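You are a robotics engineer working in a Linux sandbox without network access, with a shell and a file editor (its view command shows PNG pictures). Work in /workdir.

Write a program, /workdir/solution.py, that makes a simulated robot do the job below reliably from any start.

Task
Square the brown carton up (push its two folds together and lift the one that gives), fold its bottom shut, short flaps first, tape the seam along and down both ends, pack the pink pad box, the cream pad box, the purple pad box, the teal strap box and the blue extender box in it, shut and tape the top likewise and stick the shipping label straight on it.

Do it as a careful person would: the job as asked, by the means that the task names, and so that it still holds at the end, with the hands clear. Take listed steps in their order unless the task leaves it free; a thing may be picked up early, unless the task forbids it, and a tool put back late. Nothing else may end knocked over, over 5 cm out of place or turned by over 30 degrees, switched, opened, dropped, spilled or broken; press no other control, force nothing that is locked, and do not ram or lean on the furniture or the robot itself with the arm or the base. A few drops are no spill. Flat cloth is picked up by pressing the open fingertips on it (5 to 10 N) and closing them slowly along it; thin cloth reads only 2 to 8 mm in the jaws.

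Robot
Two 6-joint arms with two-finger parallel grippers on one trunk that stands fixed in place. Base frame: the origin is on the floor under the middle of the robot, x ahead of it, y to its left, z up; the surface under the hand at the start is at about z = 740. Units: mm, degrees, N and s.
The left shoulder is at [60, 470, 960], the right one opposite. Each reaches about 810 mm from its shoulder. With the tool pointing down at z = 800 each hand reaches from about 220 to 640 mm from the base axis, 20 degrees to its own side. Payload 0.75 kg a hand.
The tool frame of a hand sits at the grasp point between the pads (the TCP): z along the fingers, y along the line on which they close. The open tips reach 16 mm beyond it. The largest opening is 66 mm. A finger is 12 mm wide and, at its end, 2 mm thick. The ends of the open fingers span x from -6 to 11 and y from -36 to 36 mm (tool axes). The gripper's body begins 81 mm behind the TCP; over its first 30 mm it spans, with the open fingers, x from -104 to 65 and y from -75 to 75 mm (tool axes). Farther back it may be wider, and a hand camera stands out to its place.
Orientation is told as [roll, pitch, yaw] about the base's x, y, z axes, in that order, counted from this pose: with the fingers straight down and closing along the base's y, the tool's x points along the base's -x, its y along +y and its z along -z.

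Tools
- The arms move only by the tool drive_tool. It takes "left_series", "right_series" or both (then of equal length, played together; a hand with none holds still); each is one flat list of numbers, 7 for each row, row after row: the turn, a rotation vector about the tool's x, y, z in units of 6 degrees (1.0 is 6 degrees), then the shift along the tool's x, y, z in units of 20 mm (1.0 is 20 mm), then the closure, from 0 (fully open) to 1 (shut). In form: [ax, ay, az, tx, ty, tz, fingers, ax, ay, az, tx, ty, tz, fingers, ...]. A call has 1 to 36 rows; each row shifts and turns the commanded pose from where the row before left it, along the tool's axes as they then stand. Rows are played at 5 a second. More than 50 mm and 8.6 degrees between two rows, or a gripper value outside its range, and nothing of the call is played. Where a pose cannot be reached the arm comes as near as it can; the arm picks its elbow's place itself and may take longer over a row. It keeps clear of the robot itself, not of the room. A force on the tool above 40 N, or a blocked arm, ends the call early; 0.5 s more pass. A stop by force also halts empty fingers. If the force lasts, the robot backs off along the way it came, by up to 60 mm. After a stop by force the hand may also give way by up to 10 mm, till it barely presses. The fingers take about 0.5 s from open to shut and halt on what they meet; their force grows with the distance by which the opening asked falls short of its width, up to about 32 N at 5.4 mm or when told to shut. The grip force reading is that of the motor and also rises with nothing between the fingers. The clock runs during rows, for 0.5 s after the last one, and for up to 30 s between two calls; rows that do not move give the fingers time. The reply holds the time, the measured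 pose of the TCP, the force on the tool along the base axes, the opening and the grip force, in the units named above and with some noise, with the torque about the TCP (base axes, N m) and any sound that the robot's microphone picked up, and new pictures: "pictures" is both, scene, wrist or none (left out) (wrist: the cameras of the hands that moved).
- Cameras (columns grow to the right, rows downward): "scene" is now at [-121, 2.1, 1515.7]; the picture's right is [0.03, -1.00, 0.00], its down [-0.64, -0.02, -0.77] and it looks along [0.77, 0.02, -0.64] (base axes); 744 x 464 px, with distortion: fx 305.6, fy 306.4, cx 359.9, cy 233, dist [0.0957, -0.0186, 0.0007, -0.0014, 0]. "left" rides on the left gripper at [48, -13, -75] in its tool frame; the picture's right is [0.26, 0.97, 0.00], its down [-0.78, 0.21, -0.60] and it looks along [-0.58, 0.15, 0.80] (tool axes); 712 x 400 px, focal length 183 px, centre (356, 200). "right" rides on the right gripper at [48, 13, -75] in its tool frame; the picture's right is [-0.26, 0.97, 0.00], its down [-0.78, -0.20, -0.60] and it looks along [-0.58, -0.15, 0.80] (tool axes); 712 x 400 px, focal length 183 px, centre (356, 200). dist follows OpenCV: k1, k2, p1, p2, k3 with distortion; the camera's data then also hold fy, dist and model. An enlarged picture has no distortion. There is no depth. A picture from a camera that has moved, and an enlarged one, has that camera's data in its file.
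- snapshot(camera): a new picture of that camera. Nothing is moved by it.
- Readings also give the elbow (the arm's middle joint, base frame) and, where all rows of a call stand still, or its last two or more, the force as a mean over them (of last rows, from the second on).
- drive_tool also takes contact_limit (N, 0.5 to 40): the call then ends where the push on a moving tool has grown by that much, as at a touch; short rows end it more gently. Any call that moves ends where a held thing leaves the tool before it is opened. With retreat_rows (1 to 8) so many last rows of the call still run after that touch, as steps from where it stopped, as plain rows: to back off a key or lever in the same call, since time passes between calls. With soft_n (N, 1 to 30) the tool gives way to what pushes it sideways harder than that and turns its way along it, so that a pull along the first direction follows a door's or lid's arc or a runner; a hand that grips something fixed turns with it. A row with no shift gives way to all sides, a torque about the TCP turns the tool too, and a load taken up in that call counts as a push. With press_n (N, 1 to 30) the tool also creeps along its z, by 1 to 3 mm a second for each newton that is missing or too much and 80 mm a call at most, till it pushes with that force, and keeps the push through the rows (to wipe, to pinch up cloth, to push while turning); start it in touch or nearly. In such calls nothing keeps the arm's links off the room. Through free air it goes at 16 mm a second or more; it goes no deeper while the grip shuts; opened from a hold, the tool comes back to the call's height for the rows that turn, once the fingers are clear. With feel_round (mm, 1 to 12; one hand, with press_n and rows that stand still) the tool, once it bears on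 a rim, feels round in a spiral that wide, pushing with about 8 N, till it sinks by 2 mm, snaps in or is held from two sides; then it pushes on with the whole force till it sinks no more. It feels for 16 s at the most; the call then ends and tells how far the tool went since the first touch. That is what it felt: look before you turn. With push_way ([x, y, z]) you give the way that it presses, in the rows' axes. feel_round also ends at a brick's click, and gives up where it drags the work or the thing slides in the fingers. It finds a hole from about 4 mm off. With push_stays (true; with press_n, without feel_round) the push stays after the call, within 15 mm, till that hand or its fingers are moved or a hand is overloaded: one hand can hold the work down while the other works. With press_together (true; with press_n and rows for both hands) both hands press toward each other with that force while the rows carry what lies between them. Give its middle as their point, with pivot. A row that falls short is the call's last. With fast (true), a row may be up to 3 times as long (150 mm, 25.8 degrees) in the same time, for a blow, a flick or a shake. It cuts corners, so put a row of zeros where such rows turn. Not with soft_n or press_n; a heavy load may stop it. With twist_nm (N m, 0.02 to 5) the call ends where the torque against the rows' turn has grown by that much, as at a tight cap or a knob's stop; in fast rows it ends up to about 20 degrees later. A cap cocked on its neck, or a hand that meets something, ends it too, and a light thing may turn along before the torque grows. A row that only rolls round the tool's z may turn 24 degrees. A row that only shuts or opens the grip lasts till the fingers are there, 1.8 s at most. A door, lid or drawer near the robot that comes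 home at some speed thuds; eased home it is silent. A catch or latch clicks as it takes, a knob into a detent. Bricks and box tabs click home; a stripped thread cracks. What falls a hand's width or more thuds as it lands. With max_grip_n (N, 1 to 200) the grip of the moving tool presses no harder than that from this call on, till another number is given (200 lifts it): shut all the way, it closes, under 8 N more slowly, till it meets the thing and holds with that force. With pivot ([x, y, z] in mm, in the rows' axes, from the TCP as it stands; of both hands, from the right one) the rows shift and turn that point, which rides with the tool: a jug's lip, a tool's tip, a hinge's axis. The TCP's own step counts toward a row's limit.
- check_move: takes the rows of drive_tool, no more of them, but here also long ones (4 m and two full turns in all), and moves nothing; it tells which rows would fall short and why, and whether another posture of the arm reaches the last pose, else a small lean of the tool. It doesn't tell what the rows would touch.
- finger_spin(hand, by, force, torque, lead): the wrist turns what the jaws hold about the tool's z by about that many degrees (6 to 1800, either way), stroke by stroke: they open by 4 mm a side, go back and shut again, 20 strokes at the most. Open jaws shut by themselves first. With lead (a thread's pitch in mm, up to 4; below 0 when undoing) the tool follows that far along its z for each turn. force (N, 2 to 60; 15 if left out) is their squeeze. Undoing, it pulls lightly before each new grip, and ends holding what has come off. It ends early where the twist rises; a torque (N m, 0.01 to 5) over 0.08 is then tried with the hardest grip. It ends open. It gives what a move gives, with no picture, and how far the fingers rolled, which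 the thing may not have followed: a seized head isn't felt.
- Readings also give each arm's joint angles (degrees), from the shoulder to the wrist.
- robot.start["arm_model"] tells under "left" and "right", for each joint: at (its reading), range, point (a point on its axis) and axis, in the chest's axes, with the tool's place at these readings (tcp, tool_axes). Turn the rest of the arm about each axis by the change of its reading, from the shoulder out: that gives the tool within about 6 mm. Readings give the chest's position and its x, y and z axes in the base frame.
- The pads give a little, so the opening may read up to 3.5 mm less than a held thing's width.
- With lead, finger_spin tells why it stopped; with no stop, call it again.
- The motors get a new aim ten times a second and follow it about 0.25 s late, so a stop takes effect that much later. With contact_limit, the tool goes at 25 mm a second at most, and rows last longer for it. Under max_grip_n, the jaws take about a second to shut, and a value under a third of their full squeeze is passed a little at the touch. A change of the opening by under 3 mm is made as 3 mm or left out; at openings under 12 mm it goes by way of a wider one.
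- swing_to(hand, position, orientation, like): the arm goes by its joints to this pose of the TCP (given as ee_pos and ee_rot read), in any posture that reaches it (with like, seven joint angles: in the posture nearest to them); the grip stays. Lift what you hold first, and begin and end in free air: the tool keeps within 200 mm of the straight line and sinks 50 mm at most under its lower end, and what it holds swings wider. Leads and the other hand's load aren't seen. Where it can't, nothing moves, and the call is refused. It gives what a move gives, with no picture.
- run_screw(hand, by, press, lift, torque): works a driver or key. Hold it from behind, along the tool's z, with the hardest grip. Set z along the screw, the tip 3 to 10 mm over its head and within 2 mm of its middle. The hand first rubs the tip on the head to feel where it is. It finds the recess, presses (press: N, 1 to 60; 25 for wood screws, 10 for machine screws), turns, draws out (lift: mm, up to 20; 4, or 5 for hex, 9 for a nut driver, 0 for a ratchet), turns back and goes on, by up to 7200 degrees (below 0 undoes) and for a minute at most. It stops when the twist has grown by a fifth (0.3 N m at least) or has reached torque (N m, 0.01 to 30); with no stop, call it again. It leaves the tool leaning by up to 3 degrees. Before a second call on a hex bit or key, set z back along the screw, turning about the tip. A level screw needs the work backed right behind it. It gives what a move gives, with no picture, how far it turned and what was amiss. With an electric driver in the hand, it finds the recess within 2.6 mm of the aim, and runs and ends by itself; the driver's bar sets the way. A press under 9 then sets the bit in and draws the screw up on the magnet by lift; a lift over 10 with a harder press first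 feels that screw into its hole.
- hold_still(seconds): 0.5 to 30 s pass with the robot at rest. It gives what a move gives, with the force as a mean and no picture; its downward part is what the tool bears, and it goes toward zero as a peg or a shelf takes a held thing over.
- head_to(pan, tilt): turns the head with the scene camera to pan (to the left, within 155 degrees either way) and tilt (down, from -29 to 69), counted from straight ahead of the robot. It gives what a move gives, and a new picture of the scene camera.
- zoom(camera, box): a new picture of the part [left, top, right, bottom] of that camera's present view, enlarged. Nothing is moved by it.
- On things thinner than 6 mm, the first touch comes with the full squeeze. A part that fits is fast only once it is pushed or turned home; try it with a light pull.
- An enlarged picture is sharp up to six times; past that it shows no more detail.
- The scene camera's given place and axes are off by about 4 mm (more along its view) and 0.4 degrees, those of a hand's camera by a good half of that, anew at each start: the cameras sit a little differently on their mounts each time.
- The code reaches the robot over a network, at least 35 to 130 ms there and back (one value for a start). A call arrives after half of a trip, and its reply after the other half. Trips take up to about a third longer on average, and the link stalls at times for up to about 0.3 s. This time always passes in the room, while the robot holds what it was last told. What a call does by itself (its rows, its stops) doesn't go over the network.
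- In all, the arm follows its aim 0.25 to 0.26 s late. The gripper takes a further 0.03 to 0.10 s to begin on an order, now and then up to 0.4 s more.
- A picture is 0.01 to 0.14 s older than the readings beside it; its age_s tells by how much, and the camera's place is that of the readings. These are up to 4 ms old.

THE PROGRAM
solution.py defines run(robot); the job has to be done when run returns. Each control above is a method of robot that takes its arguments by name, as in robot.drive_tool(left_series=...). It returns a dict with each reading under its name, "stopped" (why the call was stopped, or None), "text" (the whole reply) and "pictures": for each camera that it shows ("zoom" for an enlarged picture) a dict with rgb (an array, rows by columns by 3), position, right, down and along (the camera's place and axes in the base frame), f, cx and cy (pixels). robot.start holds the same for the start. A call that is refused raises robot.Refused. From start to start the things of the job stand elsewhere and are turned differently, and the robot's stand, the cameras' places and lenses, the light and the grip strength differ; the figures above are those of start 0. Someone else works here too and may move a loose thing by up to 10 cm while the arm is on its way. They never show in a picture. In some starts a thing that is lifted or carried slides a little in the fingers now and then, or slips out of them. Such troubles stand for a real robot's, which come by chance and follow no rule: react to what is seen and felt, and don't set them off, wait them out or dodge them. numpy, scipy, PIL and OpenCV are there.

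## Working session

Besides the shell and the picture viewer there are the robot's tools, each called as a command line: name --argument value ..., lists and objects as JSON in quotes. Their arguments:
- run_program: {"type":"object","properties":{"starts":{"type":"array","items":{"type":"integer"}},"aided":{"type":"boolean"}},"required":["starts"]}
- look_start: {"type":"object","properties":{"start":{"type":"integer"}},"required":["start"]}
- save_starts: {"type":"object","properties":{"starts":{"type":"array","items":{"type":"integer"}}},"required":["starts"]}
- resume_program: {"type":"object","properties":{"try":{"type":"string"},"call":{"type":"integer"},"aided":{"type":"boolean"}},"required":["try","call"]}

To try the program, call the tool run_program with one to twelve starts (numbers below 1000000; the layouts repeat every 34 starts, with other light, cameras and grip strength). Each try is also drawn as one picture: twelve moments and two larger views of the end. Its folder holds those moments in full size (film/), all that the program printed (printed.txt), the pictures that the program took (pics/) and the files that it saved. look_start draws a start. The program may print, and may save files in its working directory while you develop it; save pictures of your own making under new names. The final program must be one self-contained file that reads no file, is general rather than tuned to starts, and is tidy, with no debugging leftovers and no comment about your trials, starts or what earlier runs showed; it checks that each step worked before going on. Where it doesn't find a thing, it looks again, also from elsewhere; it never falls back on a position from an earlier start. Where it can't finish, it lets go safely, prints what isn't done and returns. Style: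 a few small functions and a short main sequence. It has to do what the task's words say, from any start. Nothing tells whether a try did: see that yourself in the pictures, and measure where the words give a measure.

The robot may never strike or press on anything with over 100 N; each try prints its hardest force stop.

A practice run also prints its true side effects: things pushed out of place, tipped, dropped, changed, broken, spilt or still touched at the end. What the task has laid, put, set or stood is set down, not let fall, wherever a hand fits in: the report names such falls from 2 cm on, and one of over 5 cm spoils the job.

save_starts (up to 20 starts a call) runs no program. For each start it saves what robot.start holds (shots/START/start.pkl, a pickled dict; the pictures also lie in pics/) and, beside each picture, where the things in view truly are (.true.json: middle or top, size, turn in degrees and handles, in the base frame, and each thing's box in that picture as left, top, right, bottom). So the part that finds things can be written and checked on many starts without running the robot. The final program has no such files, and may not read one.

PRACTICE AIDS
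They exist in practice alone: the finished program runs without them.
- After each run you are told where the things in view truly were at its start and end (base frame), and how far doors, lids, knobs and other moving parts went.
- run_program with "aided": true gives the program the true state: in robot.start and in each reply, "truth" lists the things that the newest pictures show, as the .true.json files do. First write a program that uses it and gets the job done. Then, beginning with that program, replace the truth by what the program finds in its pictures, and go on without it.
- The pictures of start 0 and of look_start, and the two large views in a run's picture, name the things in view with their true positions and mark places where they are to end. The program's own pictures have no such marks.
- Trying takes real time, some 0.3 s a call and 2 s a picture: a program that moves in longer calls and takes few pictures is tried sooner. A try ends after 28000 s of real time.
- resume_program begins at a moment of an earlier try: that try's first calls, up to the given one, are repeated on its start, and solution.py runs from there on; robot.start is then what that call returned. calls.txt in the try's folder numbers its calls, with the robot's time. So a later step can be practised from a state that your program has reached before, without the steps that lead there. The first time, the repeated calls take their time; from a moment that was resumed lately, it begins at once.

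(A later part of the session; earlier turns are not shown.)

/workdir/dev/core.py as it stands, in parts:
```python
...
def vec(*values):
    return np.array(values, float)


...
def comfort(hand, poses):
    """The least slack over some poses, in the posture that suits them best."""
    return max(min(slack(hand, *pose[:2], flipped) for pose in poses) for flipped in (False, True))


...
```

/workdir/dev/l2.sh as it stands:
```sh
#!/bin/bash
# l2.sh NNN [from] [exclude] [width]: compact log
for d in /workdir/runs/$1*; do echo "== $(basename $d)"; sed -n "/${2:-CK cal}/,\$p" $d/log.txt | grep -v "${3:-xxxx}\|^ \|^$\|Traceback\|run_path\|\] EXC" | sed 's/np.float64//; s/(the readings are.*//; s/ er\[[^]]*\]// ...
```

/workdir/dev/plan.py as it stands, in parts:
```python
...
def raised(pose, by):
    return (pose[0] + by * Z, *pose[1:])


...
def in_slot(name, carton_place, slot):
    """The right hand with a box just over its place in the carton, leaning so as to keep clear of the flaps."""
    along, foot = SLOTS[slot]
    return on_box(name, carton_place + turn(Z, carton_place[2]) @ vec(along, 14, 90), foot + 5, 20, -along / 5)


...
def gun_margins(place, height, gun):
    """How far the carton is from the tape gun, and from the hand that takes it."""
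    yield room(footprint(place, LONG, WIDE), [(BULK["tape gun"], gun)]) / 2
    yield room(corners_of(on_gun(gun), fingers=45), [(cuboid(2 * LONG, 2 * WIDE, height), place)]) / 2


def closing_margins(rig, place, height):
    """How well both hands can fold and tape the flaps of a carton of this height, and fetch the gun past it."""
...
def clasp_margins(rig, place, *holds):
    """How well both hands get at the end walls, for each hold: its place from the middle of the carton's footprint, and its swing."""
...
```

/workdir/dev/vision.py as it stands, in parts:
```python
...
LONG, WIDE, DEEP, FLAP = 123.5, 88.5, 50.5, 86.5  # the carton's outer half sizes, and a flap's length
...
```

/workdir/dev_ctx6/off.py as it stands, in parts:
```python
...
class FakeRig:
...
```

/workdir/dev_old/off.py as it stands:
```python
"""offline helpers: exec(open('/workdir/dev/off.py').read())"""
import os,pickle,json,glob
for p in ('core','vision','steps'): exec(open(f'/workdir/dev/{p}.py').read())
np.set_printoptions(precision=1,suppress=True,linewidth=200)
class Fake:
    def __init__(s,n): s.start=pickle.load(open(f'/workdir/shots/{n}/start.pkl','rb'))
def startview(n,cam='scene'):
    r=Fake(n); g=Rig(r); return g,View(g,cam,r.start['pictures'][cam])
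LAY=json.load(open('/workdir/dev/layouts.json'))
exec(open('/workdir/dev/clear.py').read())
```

```bash
cd /workdir; dev/l2.sh 067 "CK sq" "locate\|best\|short\|rolled\|behind\|round\| far " 200
```

```text
== 067_start21
[100] CK sq t=134.5 C [384, -244, 742] -83 tilt 0 back.wall=88 right.wall=92
 0 [(3, 17), (0, 16)] 2 [(3, 17), (0, 15)] 4 [(4, 18), (1, 17)] 6 [(5, 23), (4, 20)] 8 [(7, 27), (6, 21)] 10 [(7, 34), (9, 23)]
[121] down C [331, -237, 877] -67 tilt 90 back.wall=92 left.wall=88 right.wall=88 L p[411.6 -53.2 880.5] e[4.3 4.4 3.6] F[-12. 20. 10.] w44.6 R p[515.2 -313.3 880.1] e[5.2 -13.9 3.1] F[-11. -10. 7.] w
[122] skew [418.1 -202.1 -66.6 1.2] [(0.8827586206896552)] C [331, -237, 877] -67 tilt 90 back.wall=92 left.wall=88 right.wall=88
[124] skew [417.7 -202.4 -66.9 1. ] [(0.8791946308724832)] C [331, -237, 877] -67 tilt 90 back.wall=91 left.wall=89 right.wall=89
[137] CK up t=187.8 C [329, -234, 876] -67 tilt 90 left.wall=89 right.wall=89
[179] held C [322, -235, 876] -71 tilt 90 back.b=90 back.wall=90 front.b=90 front.t=5 left.b=90 left.wall=90 right.b=90 L p[383.1 -138.8 944.5] e[7.3 -3.8 47. ] F[1. 0. 21.] w65.9 R p[220.9 -399.6 110
[180] CK held t=268.1 C [322, -235, 876] -71 tilt 90 back.b=90 back.wall=90 front.b=90 front.t=5 left.b=90 left.wall=90 right.b=90
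[193] lifted pivot -2.7 O-err [-8.3 -3.7 -2. ] w 21.9 
[194] grip [1. 0.6 -2.5 -0.4 -3.8 0.3] 0.89
[197] REFUSED swing_to it found no way there; nothing moved
[197] REFUSED swing_to it found no way there; nothing moved
[199] REFUSED swing_to it found no way there; nothing moved
[204] grip [3.4 1.9 0.1 0.3 -0.2 -0.3] 0.77
[204] CK gun t=299.6 C [322, -235, 876] -71 tilt 90 back.b=90 back.wall=90 front.b=90 left.b=90 left.wall=90 right.b=90
[205] (161.5, -36, 20) pivot 1.7 O-err [4. 1.4 7.4] w 21.9 true [160.3 -7.6 -42.5] mine [158.8 2.8 -39.5] F [-1. 1. 2.] C [322, -235, 876] -71 [-0.7 0.2 0.5]
[209] (110.5, -38, 20) pivot 1.5 O-err [3.4 5.2 7. ] w 22.8 true [141.1 -7.7 -34.8] mine [127.5 2.2 -32.9] F [12. -11. -7.] C [323, -235, 876] -71 [0.4 0.2 -0.1]
[210] (110.5, -22, 20) pivot 0.3 O-err [3. 6.1 5.3] w 23 true [138.5 -2.8 -23.7] mine [122. 2.9 -22.2] F [4. 1. -13.] C [323, -235, 876] -71 [-1. 0.4 -0.3]
[211] (110.5, -7, 20) pivot -1.1 O-err [3.7 5.2 3.7] w 23 true [136.9 0.2 -9.8] mine [121.7 1.7 -7.3] F [4. 4. -14.] C [323, -235, 876] -71 [0.4 0.3 -0.2]
[212] (128.5, 6, 20) pivot -1.7 O-err [5.6 3.2 2.9] w 22.4 true [137.3 6.5 1.6] mine [128.3 6.3 6.3] F [0. 2. -13.] C [323, -235, 876] -71 [-1.3 -0.7 0.2]
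[213] (119.5, 22, 22) pivot -2 O-err [6. 2.3 2.3] w 22.2 true [127.7 4.9 18.8] mine [119.8 3.5 23.9] F [6. -11. -11.] C [323, -235, 876] -71 [0.7 -0.4 0.1]
[214] (105, 18, 25) pivot -1.6 O-err [5.7 2.1 3.2] w 22.2 true [112.9 2.2 15.3] mine [104.8 2.4 19.9] F [7. -12. -10.] C [323, -235, 876] -71 [0.5 0. 0.2]
[215] ! drive_tool ['heard: rip']
[215] (103, 9, 25) pivot -1.5 O-err [5.3 2. 2.9] w 22.2 true [112.4 7.7 13.6] mine [104.6 7.7 17.8] F [-2. 3. 9.] C [323, -235, 876] -71 [-1. -1.1 -0.5]
[216] (101, 3, 25) pivot -1.4 O-err [5.7 1.2 3.4] w 22.2 true [112. 5.5 12.7] mine [105.2 6.3 17.5] F [2. 2. 8.] C [323, -235, 876] -71 [-0. -0.9 -0.5]
[217] (98, -2, 25) pivot -1.4 O-err [5.4 2.2 3.3] w 22.2 true [112.9 4.2 13. ] mine [104.8 4.8 17. ] F [3. -2. 8.] C [321, -236, 876] -71 [0.6 -0.6 -0.6]
[218] ! drive_tool ['heard: rip']
[218] (75, -2, 25) pivot 0.3 O-err [4.3 3.1 5.2] w 22.4 true [96.5 -3.3 12.5] mine [86.6 2.5 15. ] F [9. -8. 1.] C [320, -236, 876] -71 [-0.8 0.4 0.1]
[219] ! drive_tool ['heard: rip']
[219] (50, -2, 25) pivot 0.8 O-err [4.1 3.6 5.5] w 22.4 true [72. -4.4 12.7] mine [60.7 2.6 14.9] F [9. -9. -0.] C [320, -236, 876] -71 [0.1 0.1 -0. ]
[226] ! drive_tool ['heard: rip']
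[226] (20, -2, (25)) pivot 0.9 O-err [4.2 4.2 5. ] w 22.4 true [43. -2.5 12.7] mine [30.8 4.2 14.7] F [9. -8. 0.] C [322, -235, 876] -71 [-0.9 -0.1 0.1]
[227] ! drive_tool ['heard: rip']
[227] (-7, -2, (26.278260869565216)) pivot 0.8 O-err [3.8 4. 5.2] w 22.4 true [14.1 -4. 13.1] mine [2.4 2.8 14.7] F [10. -8. -1.] C [322, -235, 876] -71 [-0.5 0.2 0.2]
[228] ! drive_tool ['heard: rip']
[228] (-34, -2, (31.208695652173915)) pivot 0.4 O-err [3.7 3.4 4.6] w 22.4 true [-14.9 -4.1 13. ] mine [-26.5 1.3 13.8] F [11. -8. -2.] C [322, -235, 876] -71 [0.1 0.4 0.3]
[229] ! drive_tool ['heard: rip, rip']
[229] (-61, -2, (36.13913043478261)) pivot 0.9 O-err [4. 2.1 4.9] w 22.6 true [-44.1 -3.7 11.6] mine [-53.9 3. 12.6] F [14. -9. -3.] C [322, -235, 876] -71 [0.5 -0.1 -0.2]
[230] ! drive_tool ['heard: rip']
[230] (-88, -2, (41.0695652173913)) pivot 1 O-err [4.6 2.2 5.2] w 22.6 true [-70.3 -3.3 11.3] mine [-80.5 3.8 11.9] F [18. -9. -4.] C [322, -235, 876] -71 [-1.5 0.2 0.1]
[231] ! drive_tool ['heard: rip, rip']
[231] (-115, -2, (46)) pivot 0.4 O-err [4.3 2. 4. ] w 22.6 true [-98.4 -4.2 12. ] mine [-109.4 0.5 11.2] F [20. -10. -4.] C [322, -235, 876] -71 [0.9 0.4 0.3]
[232] (-135.5, -2, 46) pivot 0.2 O-err [3.9 1.6 4. ] w 22.6 true [-122.4 -3. 10.1] mine [-132.2 1.3 9.6] F [20. -12. -5.] C [322, -235, 876] -71 [1.9 0.1 -0.2]
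[233] (-153.5, -4, 46) pivot 0.8 O-err [6.4 -0.1 4.7] w 22 true [-146.6 -6.5 -6.2] mine [-153.9 -0.2 -2.6] F [26. -13. -11.] C [322, -235, 876] -71 [0.9 0.4 0.6]
[234] ! drive_tool ['heard: rip']
[234] (-113.5, -4, 46) pivot 1.5 O-err [5.4 -2.4 6.5] w 22.4 true [-135.1 -8.9 -17.3] mine [-136.8 0.2 -11.4] F [-33. 12. -1.] C [322, -235, 876] -71 [6.4 -1.2 -0.3]
[235] ! drive_tool ['heard: rip']
[235] (-113.5, -18, 46) pivot 2 O-err [6. -2.1 7.3] w 22.4 true [-133.8 -10.1 -27.5] mine [-136.8 0.7 -21.7] F [-13. -0. 3.] C [323, -235, 876] -71 [3.1 -0.2 -0.2]
[236] ! drive_tool ['heard: snap']
[236] (-113.5, -32, 46) pivot 3.3 O-err [6.6 -5.1 9.2] w 22.6 true [-133.9 -7.2 -30.5] mine [-128.9 7.8 -20.7] F [-15. 3. 10.] C [323, -235, 876] -71 [-1.8 -0.6 -0.8]
[237] (-163.5, -30, 36) pivot 1.5 O-err [6.2 -1.3 6.2] w 22 true [-162.7 -7.1 -33.2] mine [-163.8 2.1 -27.6] F [22. -12. -9.] C [323, -235, 876] -71 [-4.8 1.5 1.1]
[238] (-163.5, 70, 30) pivot 1.7 O-err [6.1 -2.7 6.7] w 22 true [-165.3 -4.8 67.2] mine [-163.9 5. 73.8] F [25. -16. -18.] C [323, -235, 876] -71 [-3.9 0.5 0.6]
[239] (123.5, 110, 20) pivot 1.6 O-err [5.5 -0.2 6.9] w 22 true [121.7 -6.2 108.5] mine [122.2 3.5 113.2] F [-6. 14. 6.] C [323, -235, 876] -71 [-2. 0.4 0.3]
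[239] heard 0 11 0 2 1
[250] grip [-1.4 0.3 -1.5 -0.2 2.6 0.2] 0.75
[254] over pivot -2.8 O-err [-6.8 -3. -1.7] w 21.9 ["{'name': 'red tape gun', 'centre': [435, -575, 794], 'yaw': 4, 'tilt': 1, 'foot_top_z': [763, 825], 'handles': [[343, -600, 793]]}"]
[255] down pivot -2.2 O-err [-6.9 -2.7 -1.2] w 21.9 ["{'name': 'red tape gun', 'centre': [436, -575, 770], 'yaw': 4, 'tilt': 1, 'foot_top_z': [738, 801], 'handles': [[344, -600, 768]]}"]
[264] CK taped t=401.1 C [323, -235, 876] -71 tilt 90 back.b=90 back.wall=90 front.b=90 left.b=90 left.wall=90 right.b=90 right.wall=90
 0 [(-1, 15), (0, 16)] 2 [(0, 17), (1, 18)] 4 [(0, 22), (4, 21)] 6 [(0, 27), (7, 24)] 8 [(1, 34), (11, 28)]
[284] down C [424, -242, 915] -50 tilt 180 back.b=90 front.b=90 left.b=90 left.wall=90 right.b=90 right.wall=90 L p[349.9 -118.8 883.3] e[1.9 1.2 4.9] F[-13. 27. 9.] w44.5 R p[528.4 -344.5 865. ] e[35
[297] CK lying t=453 C [422, -239, 915] -50 tilt 180 back.b=90 front.b=90 left.b=90 left.wall=90
 0 [(0, 18), (24, 7)]
[317] down C [422, -239, 915] -50 tilt 180 back.b=90 back.wall=90 front.b=90 left.b=90 left.wall=90 L p[378.4 -90.6 828.8] e[1.2 0.9 0.9] F[-6. 10. 9.] w44.3 R p[606.4 -275.2 1001.8] e[75.3 53.4 173.8
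[331] CK upright t=504.6 C [422, -239, 915] -50 tilt 180 back.b=90 front.b=90 left.b=90 left.wall=90
== 067_start32
[96] CK sq t=124.6 C [449, -179, 742] -94 tilt 0 back.wall=88 right.wall=92
 0 [(1, 16), (0, 7)] 2 [(2, 18), (2, 9)] 4 [(4, 21), (3, 10)] 6 [(5, 21), (5, 11)] 8 [(7, 24), (7, 13)] 10 [(9, 25), (9, 15)]
[118] down C [331, -235, 876] -64 tilt 90 back.wall=96 left.wall=84 right.wall=84 L p[408.5 -54.3 873.1] e[1.2 3.3 -3.9] F[-12. 18. 8.] w44.6 R p[519.5 -311.4 876.6] e[9.5 -12. -0.3] F[-15. -8. 8.] w4
[119] skew [416.4 -202.8 -64.9 5.3] [(0.9)] C [331, -235, 876] -64 tilt 90 back.wall=96 left.wall=84 right.wall=84
[121] skew [417. -202. -71.4 -2. ] [(0.934640522875817)] C [332, -235, 876] -71 tilt 90 back.wall=88 left.wall=92 right.wall=92
[123] skew [418. -201.6 -70.4 -1.3] [(0.935064935064935)] C [333, -235, 876] -70 tilt 90 back.wall=89 left.wall=91 right.wall=91
[125] skew [417.5 -201.8 -68.6 1. ] [(0.9144736842105263)] C [333, -235, 876] -68 tilt 90 back.wall=91 left.wall=89 right.wall=89
[138] CK up t=180.4 C [332, -233, 876] -67 tilt 90 left.wall=88 right.wall=88
[181] held C [321, -239, 876] -72 tilt 90 back.b=90 back.wall=89 front.b=90 front.t=4 left.b=90 left.wall=91 right.b=90 L p[382.1 -142.8 941.3] e[5.8 -4. 43.8] F[1. 0. 19.] w66.1 R p[221.7 -398.9 1100
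[182] CK held t=261.6 C [321, -239, 876] -72 tilt 90 back.b=90 back.wall=89 front.b=90 front.t=4 left.b=90 left.wall=91 right.b=90
[194] lifted pivot -4.6 O-err [-2.8 -2.6 -5.7] w 22 
[195] grip [0.8 0. -0.9 0.7 -5.2 -0.1] 0.79
[198] REFUSED swing_to it found no way there; nothing moved
[203] grip [2. 0.8 0.1 -0.2 -0.8 0.1] 0.71
[203] CK gun t=289.4 C(old) [321, -239, 876] -72 tilt 90 back.b=90 back.wall=89 front.b=90 front.t=4 left.b=90 left.wall=91 right.b=90
[204] (161.5, -36, 20) pivot 1.3 O-err [3.1 0.8 2.7] w 22 true [160.5 -4.4 -41.5] mine [158.6 0.8 -38.9] F [1. 0. 3.] C [321, -239, 876] -72 [0.6 0.5 0.2]
[206] (110.5, -38, 20) pivot 1.5 O-err [2.4 6.6 2.9] w 23 true [143.1 -2.9 -38.4] mine [125.5 2.8 -37.7] F [12. -11. -9.] C [321, -239, 876] -72 [0.1 0.1 -0.1]
[207] (110.5, -22, 20) pivot 0.4 O-err [2.8 6.7 1.9] w 23 true [138.8 -0.1 -27.5] mine [120.2 2.5 -26.3] F [4. 5. -14.] C [321, -239, 876] -72 [-1.2 0.5 0.1]
[208] (110.5, -7, 20) pivot 0.1 O-err [2.4 6.7 0.8] w 23 true [138. 1.8 -12.5] mine [119.7 2.6 -11.6] F [3. 4. -15.] C [321, -239, 876] -72 [-0.2 0.3 -0.4]
[209] (128.5, 6, 20) pivot -1.7 O-err [5.1 2.6 -0.9] w 22.1 true [138.2 8.7 -3.4] mine [130. 4.7 1. ] F [-2. 2. -12.] C [321, -239, 876] -72 [-0.6 -0.4 0.3]
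[210] (119.5, 22, 22) pivot -1.9 O-err [5.1 2.4 -1.9] w 22.1 true [125.9 9.2 16.7] mine [118.7 3.8 20.9] F [5. -9. -9.] C [321, -239, 876] -72 [0.7 -0.5 0.2]
[211] (105, 18, 25) pivot -1.6 O-err [5.9 1.8 -0.9] w 22.1 true [111.7 8.1 13.3] mine [104.6 4.2 18.1] F [8. -11. -8.] C [321, -239, 876] -72 [0.2 -0.4 -0.3]
[212] ! drive_tool ['heard: rip']
[212] (103, 9, 25) pivot -1 O-err [5.7 1.3 -1.2] w 22.1 true [111.7 10.8 12.7] mine [105.2 7.5 17.3] F [-2. 4. 10.] C [321, -239, 876] -72 [-0.4 -1.2 -0.8]
[213] (101, 3, 25) pivot -0.8 O-err [5. 1.8 -0.6] w 22.1 true [112.9 10.8 12.9] mine [105.6 8.5 16.7] F [-0. 3. 11.] C [321, -239, 876] -72 [-1.2 -1.2 -0.7]
[214] (98, -2, 25) pivot -0.5 O-err [5.1 2.3 -0.2] w 22.1 true [113.3 6.7 12.1] mine [104.6 5.5 15.8] F [1. 2. 13.] C [321, -239, 876] -72 [-0.2 -0.6 -0.5]
[215] (75, -2, 25) pivot -1 O-err [2.2 7.9 -1.4] w 23.2 true [106. 3.3 12.4] mine [85.1 -0.1 10.8] F [8. -9. 0.] C [321, -239, 876] -72 [-0.3 1.1 -0. ]
[216] ! drive_tool ['heard: rip']
[216] (50, -2, 25) pivot -0.3 O-err [2.2 8.5 -0.8] w 23.2 true [82.8 3.3 12.6] mine [61. 1.8 10.6] F [9. -8. -1.] C [321, -239, 876] -72 [0.3 0.3 -0.1]
[223] ! drive_tool ['heard: rip']
[223] (20, -2, (25)) pivot -0.2 O-err [1.4 8.2 -0.7] w 23.4 true [52.4 4.5 12.6] mine [30.8 3.5 10. ] F [10. -8. -0.] C [321, -239, 876] -72 [-0.3 -0.1 0.2]
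[224] ! drive_tool ['heard: rip']
[224] (-7, -2, (26.278260869565216)) pivot -0.1 O-err [1.6 8.2 -0.7] w 23.6 true [23.8 3.3 12.2] mine [2.3 2.6 9.4] F [11. -8. -1.] C [321, -239, 876] -72 [0.2 0. 0.1]
[225] ! drive_tool ['heard: rip, rip']
[225] (-34, -2, (31.208695652173915)) pivot 0.1 O-err [1.9 8.5 -1. ] w 23.6 true [-3.2 2.3 12.1] mine [-25.7 1.7 7.5] F [14. -8. -3.] C [321, -239, 876] -72 [-0.2 0.4 0.3]
[226] ! drive_tool ['heard: rip']
[226] (-61, -2, (36.13913043478261)) pivot -0.8 O-err [1.6 8.8 -2.3] w 23.6 true [-31.1 4.3 13.1] mine [-53.8 0.4 6.1] F [14. -8. -3.] C [321, -239, 876] -72 [1.2 0.4 0.2]
[227] ! drive_tool ['heard: rip, rip']
[227] (-88, -2, (41.0695652173913)) pivot -0.6 O-err [2.2 8.3 -2.3] w 23.6 true [-60.7 4.2 12.3] mine [-82.6 0.8 4.4] F [17. -9. -6.] C [321, -239, 876] -72 [0.8 0.4 0.2]
[228] ! drive_tool ['heard: rip']
[228] (-115, -2, (46)) pivot -0.5 O-err [2.2 7.5 -2.3] w 23.6 true [-91.4 4.6 10.8] mine [-110.5 1.3 2.3] F [22. -11. -5.] C [321, -239, 876] -72 [0.5 0.4 0.1]
[229] (-135.5, -2, 46) pivot -0.2 O-err [1.9 7.8 -2. ] w 23.6 true [-112.5 4.3 10.8] mine [-131.7 1.9 1.9] F [24. -13. -6.] C [321, -239, 876] -72 [1. 0.1 -0.1]
[230] ! drive_tool ['heard: rip']
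[230] (-153.5, -4, 46) pivot 0.9 O-err [5.6 0.9 -0.5] w 22 true [-146.9 0.2 -9.3] mine [-153.5 1.3 -6.7] F [7. -4. -4.] C [321, -239, 876] -72 [0.4 0.2 0.5]
[231] ! drive_tool ['heard: rip']
[231] (-113.5, -4, 46) pivot 1.4 O-err [6.1 -1.7 1.4] w 22.3 true [-129.6 -4.3 -23.5] mine [-131.8 -0.6 -17.7] F [-32. 12. -2.] C [321, -239, 876] -72 [6.3 -0.8 -0.3]
[232] (-113.5, -18, 46) pivot 1.3 O-err [6.1 -1.8 1.3] w 22.5 true [-128.8 -2.1 -31.1] mine [-131.1 1.5 -25.3] F [-11. 1. 3.] C [321, -239, 876] -72 [2.4 -0.5 0.2]
[233] ! drive_tool ['heard: snap']
[233] (-113.5, -32, 46) pivot 2 O-err [6.2 -2.1 2.4] w 22.5 true [-128.3 2.3 -32.5] mine [-130.4 8. -26.4] F [-16. 2. 12.] C [321, -239, 876] -72 [-0.8 -1. -0.9]
[234] (-163.5, -30, 36) pivot 1.6 O-err [5.2 -0.9 1. ] w 22.1 true [-162.3 -2.3 -37.6] mine [-164.8 1.9 -33.1] F [23. -12. -9.] C [321, -239, 876] -72 [-5.1 1.7 1. ]
[235] (-163.5, 70, 30) pivot 1.4 O-err [6.2 0.7 0.6] w 22.1 true [-159.6 -0. 62.8] mine [-163.5 3.2 67.7] F [14. -8. -10.] C [321, -239, 876] -72 [-2.6 0.6 0.4]
[236] (123.5, 110, 20) pivot 0.7 O-err [8.7 -0.2 0.9] w 22 true [123.6 3.1 96.4] mine [122.6 5.2 104.3] F [-7. 15. 6.] C [321, -239, 876] -72 [-3.5 0.4 0.1]
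[236] heard 0 11 0 1 1
[247] grip [-5.9 0.1 -2.4 1.4 -1.8 -0.3] 0.77
[249] over pivot -8.1 O-err [3.7 -3.9 -12.9] w 22 ["{'name': 'red tape gun', 'centre': [443, -577, 789], 'yaw': 6, 'tilt': 0, 'foot_top_z': [759, 819], 'handles': [[351, -604, 789]]}"]
[250] down pivot -7.6 O-err [2.7 -4.3 -12.1] w 22 ["{'name': 'red tape gun', 'centre': [447, -580, 770], 'yaw': 6, 'tilt': 2, 'foot_top_z': [737, 803], 'handles': [[356, -606, 767]]}"]
[259] CK taped t=387.2 C [327, -245, 876] -71 tilt 90 back.b=90 back.wall=89 front.b=90 left.b=90 left.wall=91 right.b=90 right.wall=91
 0 [(0, 15), (-1, 16)] 2 [(1, 20), (1, 20)] 4 [(1, 23), (4, 21)] 6 [(1, 28), (8, 27)] 8 [(2, 33), (11, 30)]
[282] down C [369, -227, 918] -73 tilt 179 back.b=90 front.b=90 left.b=90 left.wall=91 right.b=90 right.wall=91 L p[346.1 -85. 878.2] e[5.1 3.5 -0.3] F[-12. 24. 10.] w43.9 R p[423.8 -353.7 890.5] e[0.
[295] CK lying t=439.8 C [367, -225, 915] -73 tilt 180 front.b=90 left.wall=91 right.b=90 right.wall=91
 0 [(0, 15), (0, 16)] 2 [(0, 17), (1, 18)] 4 [(1, 24), (4, 20)] 6 [(2, 29), (7, 24)] 8 [(2, 34), (10, 29)]
[315] down C [459, -199, 794] -72 tilt 90 back.b=90 front.b=90 left.b=90 left.wall=91 right.b=90 L p[385.9 -71.9 829. ] e[6.8 4.3 1.1] F[-12. 20. 11.] w43.9 R p[466.5 -340.1 829.7] e[5. -10.2 1.7] F[-
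[328] CK upright t=488.7 C [457, -196, 792] -72 tilt 90 back.b=90 back.wall=89 right.b=90 right.wall=91
== 067_start5
[100] CK sq t=133.2 C [384, -145, 742] -79 tilt 0 back.wall=88 right.wall=92
 0 [(1, 13), (0, 14)] 2 [(1, 21), (3, 17)] 4 [(2, 23), (5, 18)] 6 [(3, 26), (9, 22)] 8 [(4, 29), (11, 21)]
[121] down C [329, -231, 876] -63 tilt 90 back.wall=96 left.wall=84 right.wall=84 L p[406.7 -53.8 875.5] e[0.2 1.9 -1.5] F[-14. 22. 9.] w44 R p[520.6 -311.9 878.8] e[9.9 -10.6 1.8] F[-12. -6. 8.] w44
[122] skew [414.2 -201.9 -64.2 5.7] [(0.9060402684563759)] C [329, -231, 876] -63 tilt 90 back.wall=96 left.wall=84 right.wall=84
[124] skew [414.3 -201.2 -70.6 -1.4] [(0.9025974025974026)] C [329, -230, 876] -70 tilt 90 back.wall=89 left.wall=91 right.wall=91
[126] skew [415.1 -201.4 -70.2 -1.4] [(0.8974358974358975)] C [330, -231, 876] -70 tilt 90 back.wall=89 left.wall=91 right.wall=91
[128] skew [415.9 -200.3 -69.2 -0.1] [(0.8903225806451613)] C [331, -229, 876] -69 tilt 90 back.wall=90 left.wall=90 right.wall=90
[141] CK up t=190.2 C [330, -228, 876] -68 tilt 90 left.wall=89 right.wall=89
[182] held C [319, -230, 876] -71 tilt 90 back.b=90 back.wall=89 front.b=90 left.b=90 left.wall=91 right.b=90 L p[382.1 -136.9 939.5] e[5.8 -3. 42. ] F[-2. 6. 18.] w65.9 R p[220.6 -399.9 1100.5] e[0.6
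[183] CK held t=269.8 C [319, -230, 876] -71 tilt 90 back.b=90 back.wall=89 front.b=90 left.b=90 left.wall=91 right.b=90
[197] lifted pivot -5.5 O-err [2.1 6.5 -7.3] w 21.8 
[198] grip [-1.5 -0.8 -0.2 0.9 -6.3 -0.4] 0.90
[203] grip [2. 4.1 0.2 0.1 0.2 -0.5] 0.69
[203] CK gun t=295.6 C [319, -230, 876] -71 tilt 90 back.b=90 back.wall=89 front.b=90 left.b=90 left.wall=91 right.b=90
[204] (161.5, -36, 20) pivot 0.3 O-err [1.6 -4. 0.4] w 21.8 true [153.3 0.3 -42.6] mine [157.5 1.2 -39.9] F [1. 2. 3.] C [319, -230, 876] -71 [-0.3 0.6 0.6]
[207] (110.5, -38, 20) pivot 0.1 O-err [0.6 -0.8 0.7] w 22.2 true [132.8 0. -36. ] mine [128.1 1. -34.6] F [13. -11. -9.] C [320, -229, 876] -71 [1.2 0.3 -0.1]
[208] ! drive_tool ['heard: rip']
[208] (110.5, -22, 20) pivot 0.5 O-err [0.5 -0.3 0.7] w 22.2 true [131.2 -0. -23.8] mine [124.7 1.5 -22.5] F [6. 2. -14.] C [321, -229, 876] -71 [0.2 0.5 -0.6]
[209] ! drive_tool ['heard: rip']
[209] (110.5, -7, 20) pivot -0.2 O-err [0.5 -0.7 0.1] w 22.2 true [130.9 3.9 -7.7] mine [124.8 3.7 -6.4] F [7. 3. -15.] C [321, -229, 876] -71 [-0.9 0. 0.1]
[210] (128.5, 6, 20) pivot -0.7 O-err [1.5 -3.5 -0. ] w 21.8 true [128.4 5.4 1.5] mine [129.1 4.1 4.4] F [-3. 2. -10.] C [321, -229, 876] -71 [0.3 -0.5 0.5]
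[211] (119.5, 22, 22) pivot -0.5 O-err [1.8 -3.1 0.2] w 21.8 true [116.4 5.2 19.6] mine [116.4 4.5 22.7] F [6. -10. -11.] C [321, -229, 876] -71 [0.5 -0.6 -0.1]
[212] (105, 18, 25) pivot -0.7 O-err [1.7 -3.7 -0.6] w 21.8 true [100.2 4.6 16. ] mine [101.9 2.7 19.1] F [6. -10. -11.] C [321, -229, 876] -71 [1.1 -0.2 -0.3]
[213] ! drive_tool ['heard: rip']
[213] (103, 9, 25) pivot -0.6 O-err [1.5 -3.5 -0.1] w 21.8 true [101.1 7.5 13.3] mine [102.1 6.2 16.2] F [-1. 3. 9.] C [321, -229, 876] -71 [-0.6 -0.7 -0.3]
[214] (101, 3, 25) pivot -0.4 O-err [1.3 -2.4 0. ] w 21.8 true [103.3 6.7 13.5] mine [102.6 6. 15.9] F [0. 1. 9.] C [321, -229, 876] -71 [-0.5 -0.7 -0.6]
[215] (98, -2, 25) pivot -0.6 O-err [1.4 -3.4 -0.6] w 21.8 true [102. 8.6 12.7] mine [102.3 7. 15.6] F [-1. 3. 14.] C [321, -229, 876] -71 [-0.8 -0.9 -0.6]
[216] ! drive_tool ['heard: rip']
[216] (75, -2, 25) pivot 0.2 O-err [1.3 -2.5 1. ] w 21.8 true [87. 1.9 12.2] mine [85.8 3.3 14.6] F [8. -8. 1.] C [320, -229, 876] -71 [-0.3 0.1 -0.3]
[217] ! drive_tool ['heard: rip']
[217] (50, -2, 25) pivot 0.2 O-err [0.9 -2.8 0.7] w 21.8 true [61.2 1.4 13.1] mine [60.2 2.5 15.2] F [9. -8. -0.] C [320, -229, 876] -71 [-0.2 0.2 0.2]
[224] ! drive_tool ['heard: rip']
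[224] (20, -2, (25)) pivot 0.8 O-err [1. -2. 1.9] w 21.8 true [31.4 0.6 13.1] mine [29.7 3.9 15. ] F [9. -7. 1.] C [321, -229, 876] -71 [-0. -0.3 -0.1]
[225] ! drive_tool ['heard: rip']
[225] (-7, -2, (26.278260869565216)) pivot 0.2 O-err [1.3 -2.1 0.8] w 21.8 true [5.7 1. 12.7] mine [3.7 2.1 14.9] F [10. -7. 0.] C [321, -229, 876] -71 [0.2 0.3 -0.1]
[226] ! drive_tool ['heard: rip']
[226] (-34, -2, (31.208695652173915)) pivot 0.6 O-err [1. -2.3 1.8] w 21.8 true [-23.4 -0.1 12.4] mine [-25.4 2.9 14.2] F [12. -9. -1.] C [321, -229, 876] -71 [-0.5 0.1 0.2]
[227] ! drive_tool ['heard: rip, rip']
[227] (-61, -2, (36.13913043478261)) pivot 0.1 O-err [0.5 -1.6 1.4] w 21.8 true [-50.6 -1.2 12.5] mine [-53.9 0.4 13.2] F [14. -10. -1.] C [321, -229, 876] -71 [0.8 0.5 0.3]
[228] ! drive_tool ['heard: rip']
[228] (-88, -2, (41.0695652173913)) pivot 0.7 O-err [0.1 -1.3 2.2] w 21.8 true [-77.9 -1.6 12.8] mine [-81.7 1.9 12.5] F [18. -10. -3.] C [321, -229, 876] -71 [-0.2 0.3 0.3]
[229] ! drive_tool ['heard: rip, rip']
[229] (-115, -2, (46)) pivot 0.8 O-err [-0. -0.9 2.7] w 21.8 true [-104.7 -3.4 12.8] mine [-108.7 0.9 11.8] F [22. -12. -4.] C [321, -229, 876] -71 [0.4 0.5 0.2]
[230] (-135.5, -2, 46) pivot 0.6 O-err [0.3 -1.3 2.9] w 21.8 true [-125.6 -1.1 12.2] mine [-129. 3. 12.] F [23. -13. -5.] C [321, -229, 876] -71 [0.1 -0.1 0.1]
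[231] (-153.5, -4, 46) pivot 1 O-err [3.4 -4.1 4.4] w 21.8 true [-155.2 -8.9 -11. ] mine [-154.8 -2.6 -5.8] F [17. -8. -6.] C [321, -229, 876] -71 [2.6 0.6 0.8]
[234] ! drive_tool ['heard: rip']
[234] (-113.5, -4, 46) pivot 0.4 O-err [4.7 -11.4 2.3] w 22.6 true [-141.7 -1.3 -19.8] mine [-125.8 1.7 -6.3] F [-29. 14. -0.] C [321, -229, 876] -71 [3.6 -0.6 -0.4]
[235] ! drive_tool ['heard: snap']
[235] (-113.5, -18, 46) pivot 1.3 O-err [4.7 -12.1 3.8] w 22.6 true [-141.9 -2.6 -28.4] mine [-124.4 3.4 -14.3] F [-11. 2. 5.] C [321, -229, 876] -71 [0.9 -0.3 -0.3]
[236] (-163.5, -30, 36) pivot 1.3 O-err [5.6 -9.7 4. ] w 22.2 true [-176.7 -1.2 -34.6] mine [-163.7 5.1 -23.9] F [21. -13. -10.] C [322, -229, 876] -71 [-4.1 0.5 0.4]
[237] (-163.5, 70, 30) pivot 1.3 O-err [7.5 -9.9 3.9] w 22.2 true [-177.2 -2.1 65.1] mine [-164.2 4.1 76.1] F [20. -13. -16.] C [322, -229, 876] -71 [-0.6 -0.1 -0.3]
[238] (123.5, 110, 20) pivot -0 O-err [4.5 -8.7 0.5] w 21.8 true [111.3 2.8 111.6] mine [123.4 3.3 117.6] F [-6. 14. 6.] C [322, -229, 876] -71 [-2.1 0.6 0. ]
[238] heard 2 11 0 1 1
[253] grip [-3.5 -0.3 -0.5 1.4 0. -0. ] 0.78
[257] over pivot -6.2 O-err [3.1 2.4 -9. ] w 21.8 ["{'name': 'red tape gun', 'centre': [443, -569, 793], 'yaw': 6, 'tilt': 1, 'foot_top_z': [764, 823], 'handles': [[351, -595, 793]]}"]
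[258] down pivot -6.1 O-err [3.4 3.6 -8.3] w 21.8 ["{'name': 'red tape gun', 'centre': [446, -570, 770], 'yaw': 5, 'tilt': 1, 'foot_top_z': [739, 801], 'handles': [[354, -596, 769]]}"]
[267] CK taped t=398.1 C [322, -229, 876] -71 tilt 90 back.b=90 back.wall=89 front.b=90 left.b=90 left.wall=91 right.b=90 right.wall=91
 0 [(0, 15), (-1, 16)] 2 [(1, 22), (3, 18)] 4 [(2, 25), (6, 21)] 6 [(2, 30), (10, 25)] 8 [(2, 36), (13, 30)]
[288] down C [372, -201, 915] -71 tilt 180 back.b=90 front.b=90 left.b=90 left.wall=91 right.b=90 right.wall=91 L p[349. -63.7 882.2] e[7.9 4.8 3.7] F[-15. 34. 14.] w44.4 R p[428.6 -334.9 880.6] e[5.1
[301] CK lying t=450.6 C [371, -198, 915] -71 tilt 180 back.b=90 front.b=90 left.wall=91 right.wall=91
 0 [(1, 13), (1, 15)] 2 [(1, 21), (3, 17)] 4 [(2, 25), (6, 19)] 6 [(3, 30), (9, 23)] 8 [(4, 36), (12, 27)]
[321] down C [454, -173, 792] -71 tilt 90 back.b=90 back.wall=89 front.b=90 left.b=90 left.wall=91 L p[384.8 -51.4 831.1] e[5.8 4.8 3.1] F[-12. 21. 14.] w44 R p[467.1 -321.3 828.4] e[5.6 -11.4 0.5] F[
[334] CK upright t=499.9 C [452, -170, 792] -71 tilt 90 back.b=90 back.wall=89 right.b=90 right.wall=91
```

```bash
cd /workdir && cat dev/kpl.py dev/see.sh dev/mont.py; grep -n "best\|! \|REFUSED" runs/067_start21/log.txt | tail -22 | grep -v "heard" | cut -c1-200; ls runs/067_start32/pics | tail -22 | grep png | tr '\n' ' '; sed -n '262,330p' runs/067_start21/calls.txt | cut -c1-50 | tr '\n' ';' | cut -c1-600
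```

```text
import sys,numpy as np
exec(open('/workdir/dev/core.py').read())
np.set_printoptions(precision=1,suppress=True,linewidth=200)
L=open(f'/workdir/runs/{sys.argv[1]}/kp.txt').read().split('\n')[:-1]
for i,l in enumerate(L):
    w=l.split(); v=np.array(w[2:],float); p,R=forward(w[0],v[6:12])
    if eval(sys.argv[2]): print(i,w[0][0],p,'q',v[6:12].round(),'dq',v[:6]-v[6:12],'F',v[12:15].round(),round(norm(v[12:15])))
#!/bin/bash
# see.sh N [cols] [dir]: montage of the last N pictures of the newest run
d=${3:-$(ls -dt /workdir/runs/* | head -1)}
python3 /workdir/dev/mont.py /workdir/view/a.png ${2:-3} $(ls $d/pics/*.png | tail -$1)
echo $d
import sys
from PIL import Image, ImageDraw
out=sys.argv[1]; cols=int(sys.argv[2]); fs=sys.argv[3:]
ims=[Image.open(f).convert('RGB') for f in fs]
w=max(i.width for i in ims); h=max(i.height for i in ims)
sc=min(1,1600/(w*cols))
w2,h2=int(w*sc),int(h*sc)
W=Image.new('RGB',(w2*cols,h2*((len(ims)+cols-1)//cols)))
for k,(f,i) in enumerate(zip(fs,ims)):
    i=i.resize((int(i.width*sc),int(i.height*sc)),Image.LANCZOS); ImageDraw.Draw(i).text((2,2),f.split('/')[-1],fill=(255,255,0))
    W.paste(i,((k%cols)*w2,(k//cols)*h2))
W.save(out)
19:[57]   best 1 [ 392.8 -262.3  -80.5]
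39:[100]   best 8 [ 400. -200.  -70.]
68:[197] REFUSED swing_to it found no way there; nothing moved
69:[197] REFUSED swing_to it found no way there; nothing moved
70:[199] REFUSED swing_to it found no way there; nothing moved
117:[265]   best -4 [ 400. -240.  -60.]
225_zoom.png 235_zoom.png 283_zoom.png 296_zoom.png 297_zoom.png 298_zoom.png 311_zoom.png 335_zoom.png 336_zoom.png 348_zoom.png 370_zoom.png 262 399.6 s swing_to;263 401.1 s swing_to;264 401.1 s zoom;265 401.4 s zoom;266 405.2 s zoom;267 406.8 s swing_to;268 408.2 s swing_to;269 409.7 s swing_to;270 411.1 s swing_to;271 412.6 s swing_to;272 414.0 s swing_to;273 415.5 s swing_to;274 417.0 s swing_to;275 418.4 s swing_to;276 419.9 s swing_to;277 422.4 s drive_tool;278 422.4 s zoom;279 424.5 s drive_tool;280 425.3 s drive_tool;281 426.1 s drive_tool;282 426.9 s drive_tool;283 427.7 s drive_tool;284 433.8 s drive_tool;285 436.6 s drive_tool;286 438.7 s drive_tool;287 440.0 s swing_to;288 441.4 s swing_to;289 442.8 s swing_to;290 444.2 
```

```bash
cd /workdir && python3 dev/kpl.py 067_start21 "i>268 and w[0]=='right'" | cut -c1-150 | sed 's/  */ /g' | tail -42 | awk 'NR%1==0' | cut -c1-120; for s in 5 32 21; do grep -c . runs/067_start$s/kp.txt; ls runs/067_start$s/pics/*.png | tail -8 | head -1; done
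```

```text
269 r [ 564.8 -361.3 848.6] q [ -7. 64. 51. -118. -104. 53.] dq [-0.1 -0.6 -0.6 0.4 0. 0.3] F [-18. 2. 6.] 19
271 r [ 529.9 -368.1 1088.4] q [ -9. 29. 63. -118. -103. 52.] dq [-0.4 -2.2 -1.5 0.3 -0.5 0.1] F [ 0. 2. -7.] 7
276 r [ 602.2 -318.7 1188.9] q [ -3. 20. 71. -99. -68. 42.] dq [ 0.2 -2.4 -0.1 0.5 0.3 0. ] F [21. -3. 5.] 22
277 r [ 627.2 -340.3 1281.8] q [ 2. 9. 79. -79. -34. 33.] dq [ 0.2 -2.4 0.1 0.3 0.3 0.3] F [20. -0. 6.] 20
278 r [ 604.6 -398.9 1296.8] q [ 7. -2. 88. 159. 0. 167.] dq [ 0.2 -2.1 -0. -211.9 0.4 -147.9] F [15. 4. -0.] 16
279 r [ 530.3 -437.8 1232.1] q [ 13. -13. 96. -41. 34. 18.] dq [ 0.1 -1.8 -0.1 0.9 0.4 -0.6] F [14. 2. 5.] 15
280 r [ 396.6 -428.9 1142.5] q [ 18. -23. 105. -21. 68. 10.] dq [ 0.3 -1.5 0.1 -0.1 0.1 -0. ] F [10. 2. 6.] 12
281 r [ 219.4 -404.9 1098.6] q [ 24. -34. 113. -1. 102. 1.] dq [ 0.1 -0.9 0. 0.4 0.4 -0.2] F [9. 3. 5.] 11
287 r [ 380.7 -421.6 1130.2] q [ 19. -24. 106. -18. 71. -6.] dq [-0.1 0.2 -1. -0.5 -0.4 -0.1] F [-9. -2. -8.] 13
288 r [ 511.7 -428.1 1209.9] q [ 14. -14. 98. -33. 39. -11.] dq [-0. 0. -0.7 -0.8 -0.6 0.3] F [-11. -1. -7.] 13
289 r [ 587.8 -398.2 1284.1] q [ 9. -5. 91. -51. 6. -15.] dq [-0.1 0. -1. -1.2 -0.4 1. ] F [-12. -5. -3.] 14
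290 r [ 612.5 -342.1 1304.9] q [ 5. 5. 84. -65. -27. -21.] dq [-0.2 -0.1 -0.9 -0.2 -0.4 -0.1] F [-15. 0. -6.] 16
291 r [ 593.1 -299.9 1257.4] q [ -0. 14. 76. -81. -60. -26.] dq [-0.1 -0.2 -0.9 0. -0.2 -0.1] F [-17. 1. -6.] 18
292 r [ 540.4 -311.3 1170.9] q [ -5. 24. 69. -97. -92. -31.] dq [-0.1 -0.1 -1. 0.1 -0.4 -0.1] F [-18. 3. -6.] 19
293 r [ 543.8 -369.8 1080.3] q [ -10. 33. 62. -113. -103. -36.] dq [-0.2 -0.1 -1. 0.1 -0.4 -0.2] F [-20. 4. -5.] 21
295 r [ 571.8 -360.3 840.4] q [ -8. 67. 49. -113. -104. -36.] dq [ 0.2 0.5 -1.9 0.5 -0.2 0.3] F [-22. 3. 7.] 24
296 r [ 606.9 -340.1 897. ] q [ -6. 68. 38. -106. -104. -28.] dq [ 0.2 -0.6 -0.7 0.5 -0.2 0.3] F [-26. 3. 3.] 27
298 r [ 620.1 -322.7 971.9] q [ -5. 68. 34. -89. -105. -16.] dq [ 0.2 -1.7 -2.9 1.1 -0.2 1.2] F [-3. 1. -8.] 9
299 r [ 627.1 -323. 1035. ] q [ -5. 70. 18. -85. -104. 0.] dq [-0. -2. -3.1 1.1 0.3 0.9] F [ 6. -1. -6.] 8
301 r [ 596.8 -309.4 898.9] q [ -3. 68. 38. -106. -104. -24.] dq [ 0.2 -0.1 -1.3 0.4 0. 0.3] F [-6. 0. 4.] 7
303 r [ 613.6 -274. 994.1] q [ 0. 68. 21. -100. -103. 74.] dq [ 0.1 0. -5.8 0.7 -0.4 2.5] F [ 2. -1. -4.] 5
305 r [ 622.6 -298.6 997.2] q [ -2. 70. 16. -98. -104. 78.] dq [-0.1 -2.2 -1.2 0.7 0.1 0.7] F [14. -1. -6.] 15
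307 r [ 580.6 -315.6 1063.4] q [ -4. 47. 51. -96. -104. 78.] dq [-0.3 -3.4 -0.3 0.2 0. -0.3] F [ 2. 0. -6.] 7
313 r [ 653.4 -282.4 1170.8] q [ 0. 34. 61. -81. -68. 63.] dq [ 0.1 -2.7 -0.2 0.3 0.1 0.2] F [26. -1. 1.] 26
314 r [ 677.9 -313.8 1253.2] q [ 5. 21. 71. -66. -34. 52.] dq [ 0.1 -2.7 0.2 0.7 0. -0.6] F [22. 1. 3.] 22
315 r [ 647.3 -369.9 1263.3] q [ 10. 7. 82. -23. -0. 12.] dq [ 0.2 -2.4 -0.1 157.6 0. -157.4] F [15. 5. -2.] 16
316 r [ 556.3 -407.2 1208.1] q [ 14. -7. 92. -33. 34. 27.] dq [ 0.2 -1.9 -0.2 0.3 0.5 -0.4] F [15. 3. 5.] 16
317 r [ 406.2 -408.8 1136.5] q [ 19. -20. 102. -17. 68. 14.] dq [ 0.1 -1.5 0.2 0.2 0.2 -0.2] F [12. 3. 7.] 14
318 r [ 219.5 -404.3 1098.9] q [ 24. -34. 113. -1. 102. 2.] dq [ 0.1 -1. 0.1 0.2 0.4 -0.3] F [8. 2. 6.] 11
324
runs/067_start5/pics/306_zoom.png
323
runs/067_start32/pics/296_zoom.png
319
runs/067_start21/pics/305_zoom.png
```

```bash
cd /workdir && cat dev/off.py; python3 dev/mont.py view/a.png 2 runs/067_start5/pics/26[78]*_zoom.png runs/067_start32/pics/2[56]*_zoom.png 2>&1 | tail -1; ls runs/067_start5/pics/2[4-9]*.png runs/067_start32/pics/2[4-9]*.png runs/067_start21/pics/2[4-9]*.png | sed 's/.*067_//' | tr '\n' ' '
```

```text
"""offline helpers: exec(open('/workdir/dev/off.py').read())"""
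import os,pickle,json,glob
for p in ('core','vision','plan'): exec(open(f'/workdir/dev/{p}.py').read())
np.set_printoptions(precision=1,suppress=True,linewidth=200)
note=print
class Fake:
    def __init__(s,n): s.start=pickle.load(open(f'/workdir/shots/{n}/start.pkl','rb'))
def startview(n,cam='scene'):
    r=Fake(n); g=Rig(r); return g,View(g,cam,r.start['pictures'][cam])
LAY=json.load(open('/workdir/dev/layouts.json')); LAY=[LAY[str(i)] for i in range(34)]
exec(open('/workdir/dev/clear.py').read())
class FakeRig:
    def __init__(s,n): s.edge=json.load(open('/workdir/dev/lay2.json'))[n]['edge']; s.places={k:np.array(v,float) for k,v in json.load(open('/workdir/dev/lay2.json'))[n]['places'].items()}

def state(g): return ''
def loadview(run,pic,ck='cal',ckrun=None):
    d=pickle.load(open(f'/workdir/runs/{ckrun or run}/ck_{ck}.pkl','rb'))[0]
    g=Rig(Fake(0)); g.scene_errors=d['scene_errors']; g.white=d['white']; g.places=d['places']; g.edge=d['edge']
    j=json.load(open(f'/workdir/runs/{run}/pics/{pic}.json')); j['rgb']=cv2.imread(f'/workdir/runs/{run}/pics/{pic}.png')[:,:,::-1].copy()
    return g,j
def draw(view,solids,name='/workdir/view/a.png'):
    im=np.ascontiguousarray(view.rgb[:,:,::-1]); im=cv2.resize(im,None,fx=2,fy=2); b,n=outline(view,solids)
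    for p in view.project(b@np.vstack(solids)): cv2.circle(im,tuple(int(c) for c in np.round((p+.5)*2-.5)),1,(0,255,0),-1)
    cv2.imwrite(name,im)
FileNotFoundError: [Errno 2] No such file or directory: 'runs/067_start5/pics/26[78]*_zoom.png'
start21/pics/240_zoom.png start21/pics/290_zoom.png start32/pics/283_zoom.png start32/pics/296_zoom.png start32/pics/297_zoom.png start32/pics/298_zoom.png start5/pics/291_zoom.png 
```

```bash
cd /workdir && for s in 5 32 21; do ls runs/067_start$s/pics/*.png | tail -14 | sed 's/.*pics.//; s/_zoom.png//' | tr '\n' ' '; echo; done; ls runs/067_start5/film; cat > /tmp/a.py <<'E'
exec(open('/workdir/dev/off.py').read())
import sys
note=lambda *a:None
g=FakeRig(21); print(g.places, g.edge); home=g.places['tape gun'].copy(); g.places['tape gun']=vec(480,-560,5)
for place in ([400,-240,-60],[400,-200,-70],[380,-220,-70],[380,-240,-70],[360,-240,-70],[380,-240,-75],[400,-240,-75]):
    place=np.array(place,float)
    print(place,np.round(list(closing_margins(g,place,104.5))),np.round(list(clasp_margins(g,place,(15,WIDE+50,0),(-33,WIDE+55,90),(55,DEEP+36,0)))),np.round(list(gun_margins(place,108,home))),round(comfort("right", [raised(in_slot("pink", place, slot), up) for slot in (0, 2) for up in (0, 215)])))
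E
python3 /tmp/a.py
```

```text
215 216 219 231 237 291 306 307 308 321 342 343 356 377 
211 212 216 225 235 283 296 297 298 311 335 336 348 370 
211 212 215 226 240 290 305 306 307 320 341 342 356 377 
00_0s.png
01_18s.png
02_40s.png
03_70s.png
04_93s.png
05_121s.png
06_154s.png
07_197s.png
08_250s.png
09_327s.png
10_404s.png
11_500s.png
{'flat carton': array([ 448.5, -265.7,  -81.2]), 'tape gun': array([ 476.1, -531.9,   19. ]), 'goods board': array([461.7,  65.3,  -5. ]), 'pink': array([385.,  27., 177.]), 'cream': array([530.,  13., 172.]), 'purple': array([349., 117., 175.]), 'teal': array([471., 105., 178.]), 'blue': array([583.,  95., 171.]), 'label': array([ 702., -352.,  -24.])} 230.0
[ 400. -240.  -60.] [36. 35. 36.  2. 12. 68. 65.  6.  6.] [18. -7. -4. -8.] [55. 63.] 13
[ 400. -200.  -70.] [42. 25. 18. 19.  8. 92. 88. 16. 18.] [ 20. -14.   8.  13.] [80. 85.] 13
[ 380. -220.  -70.] [32. 31. 29. 18.  8. 86. 80. 15. 19.] [ 19. -14.  11.  15.] [74. 77.] 10
[ 380. -240.  -70.] [32. 31. 36. 15.  4. 77. 70. 10. 18.] [ 18. -11.  11.   9.] [65. 67.] 9
[ 360. -240.  -70.] [22. 21. 28. 17.  8. 80. 70. 13. 20.] [ 19. -11.  13.  14.] [68. 70.] 7
[ 380. -240.  -75.] [ 36.  35.  40.  22. -10.  77.  72.   8.  21.] [ 16. -11.  14.  10.] [64. 71.] 9
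[ 400. -240.  -75.] [ 46.  43.  39.  20. -10.  75.  72.   3.  20.] [ 14. -11.  11.   9.] [61. 69.] 11
```

```bash
cd /workdir && python3 dev/mont.py view/a.png 3 runs/067_start5/pics/307_zoom.png runs/067_start32/pics/297_zoom.png runs/067_start21/pics/306_zoom.png runs/067_start5/pics/377_zoom.png runs/067_start32/pics/370_zoom.png runs/067_start21/pics/377_zoom.png
```

```text
(no output)
```

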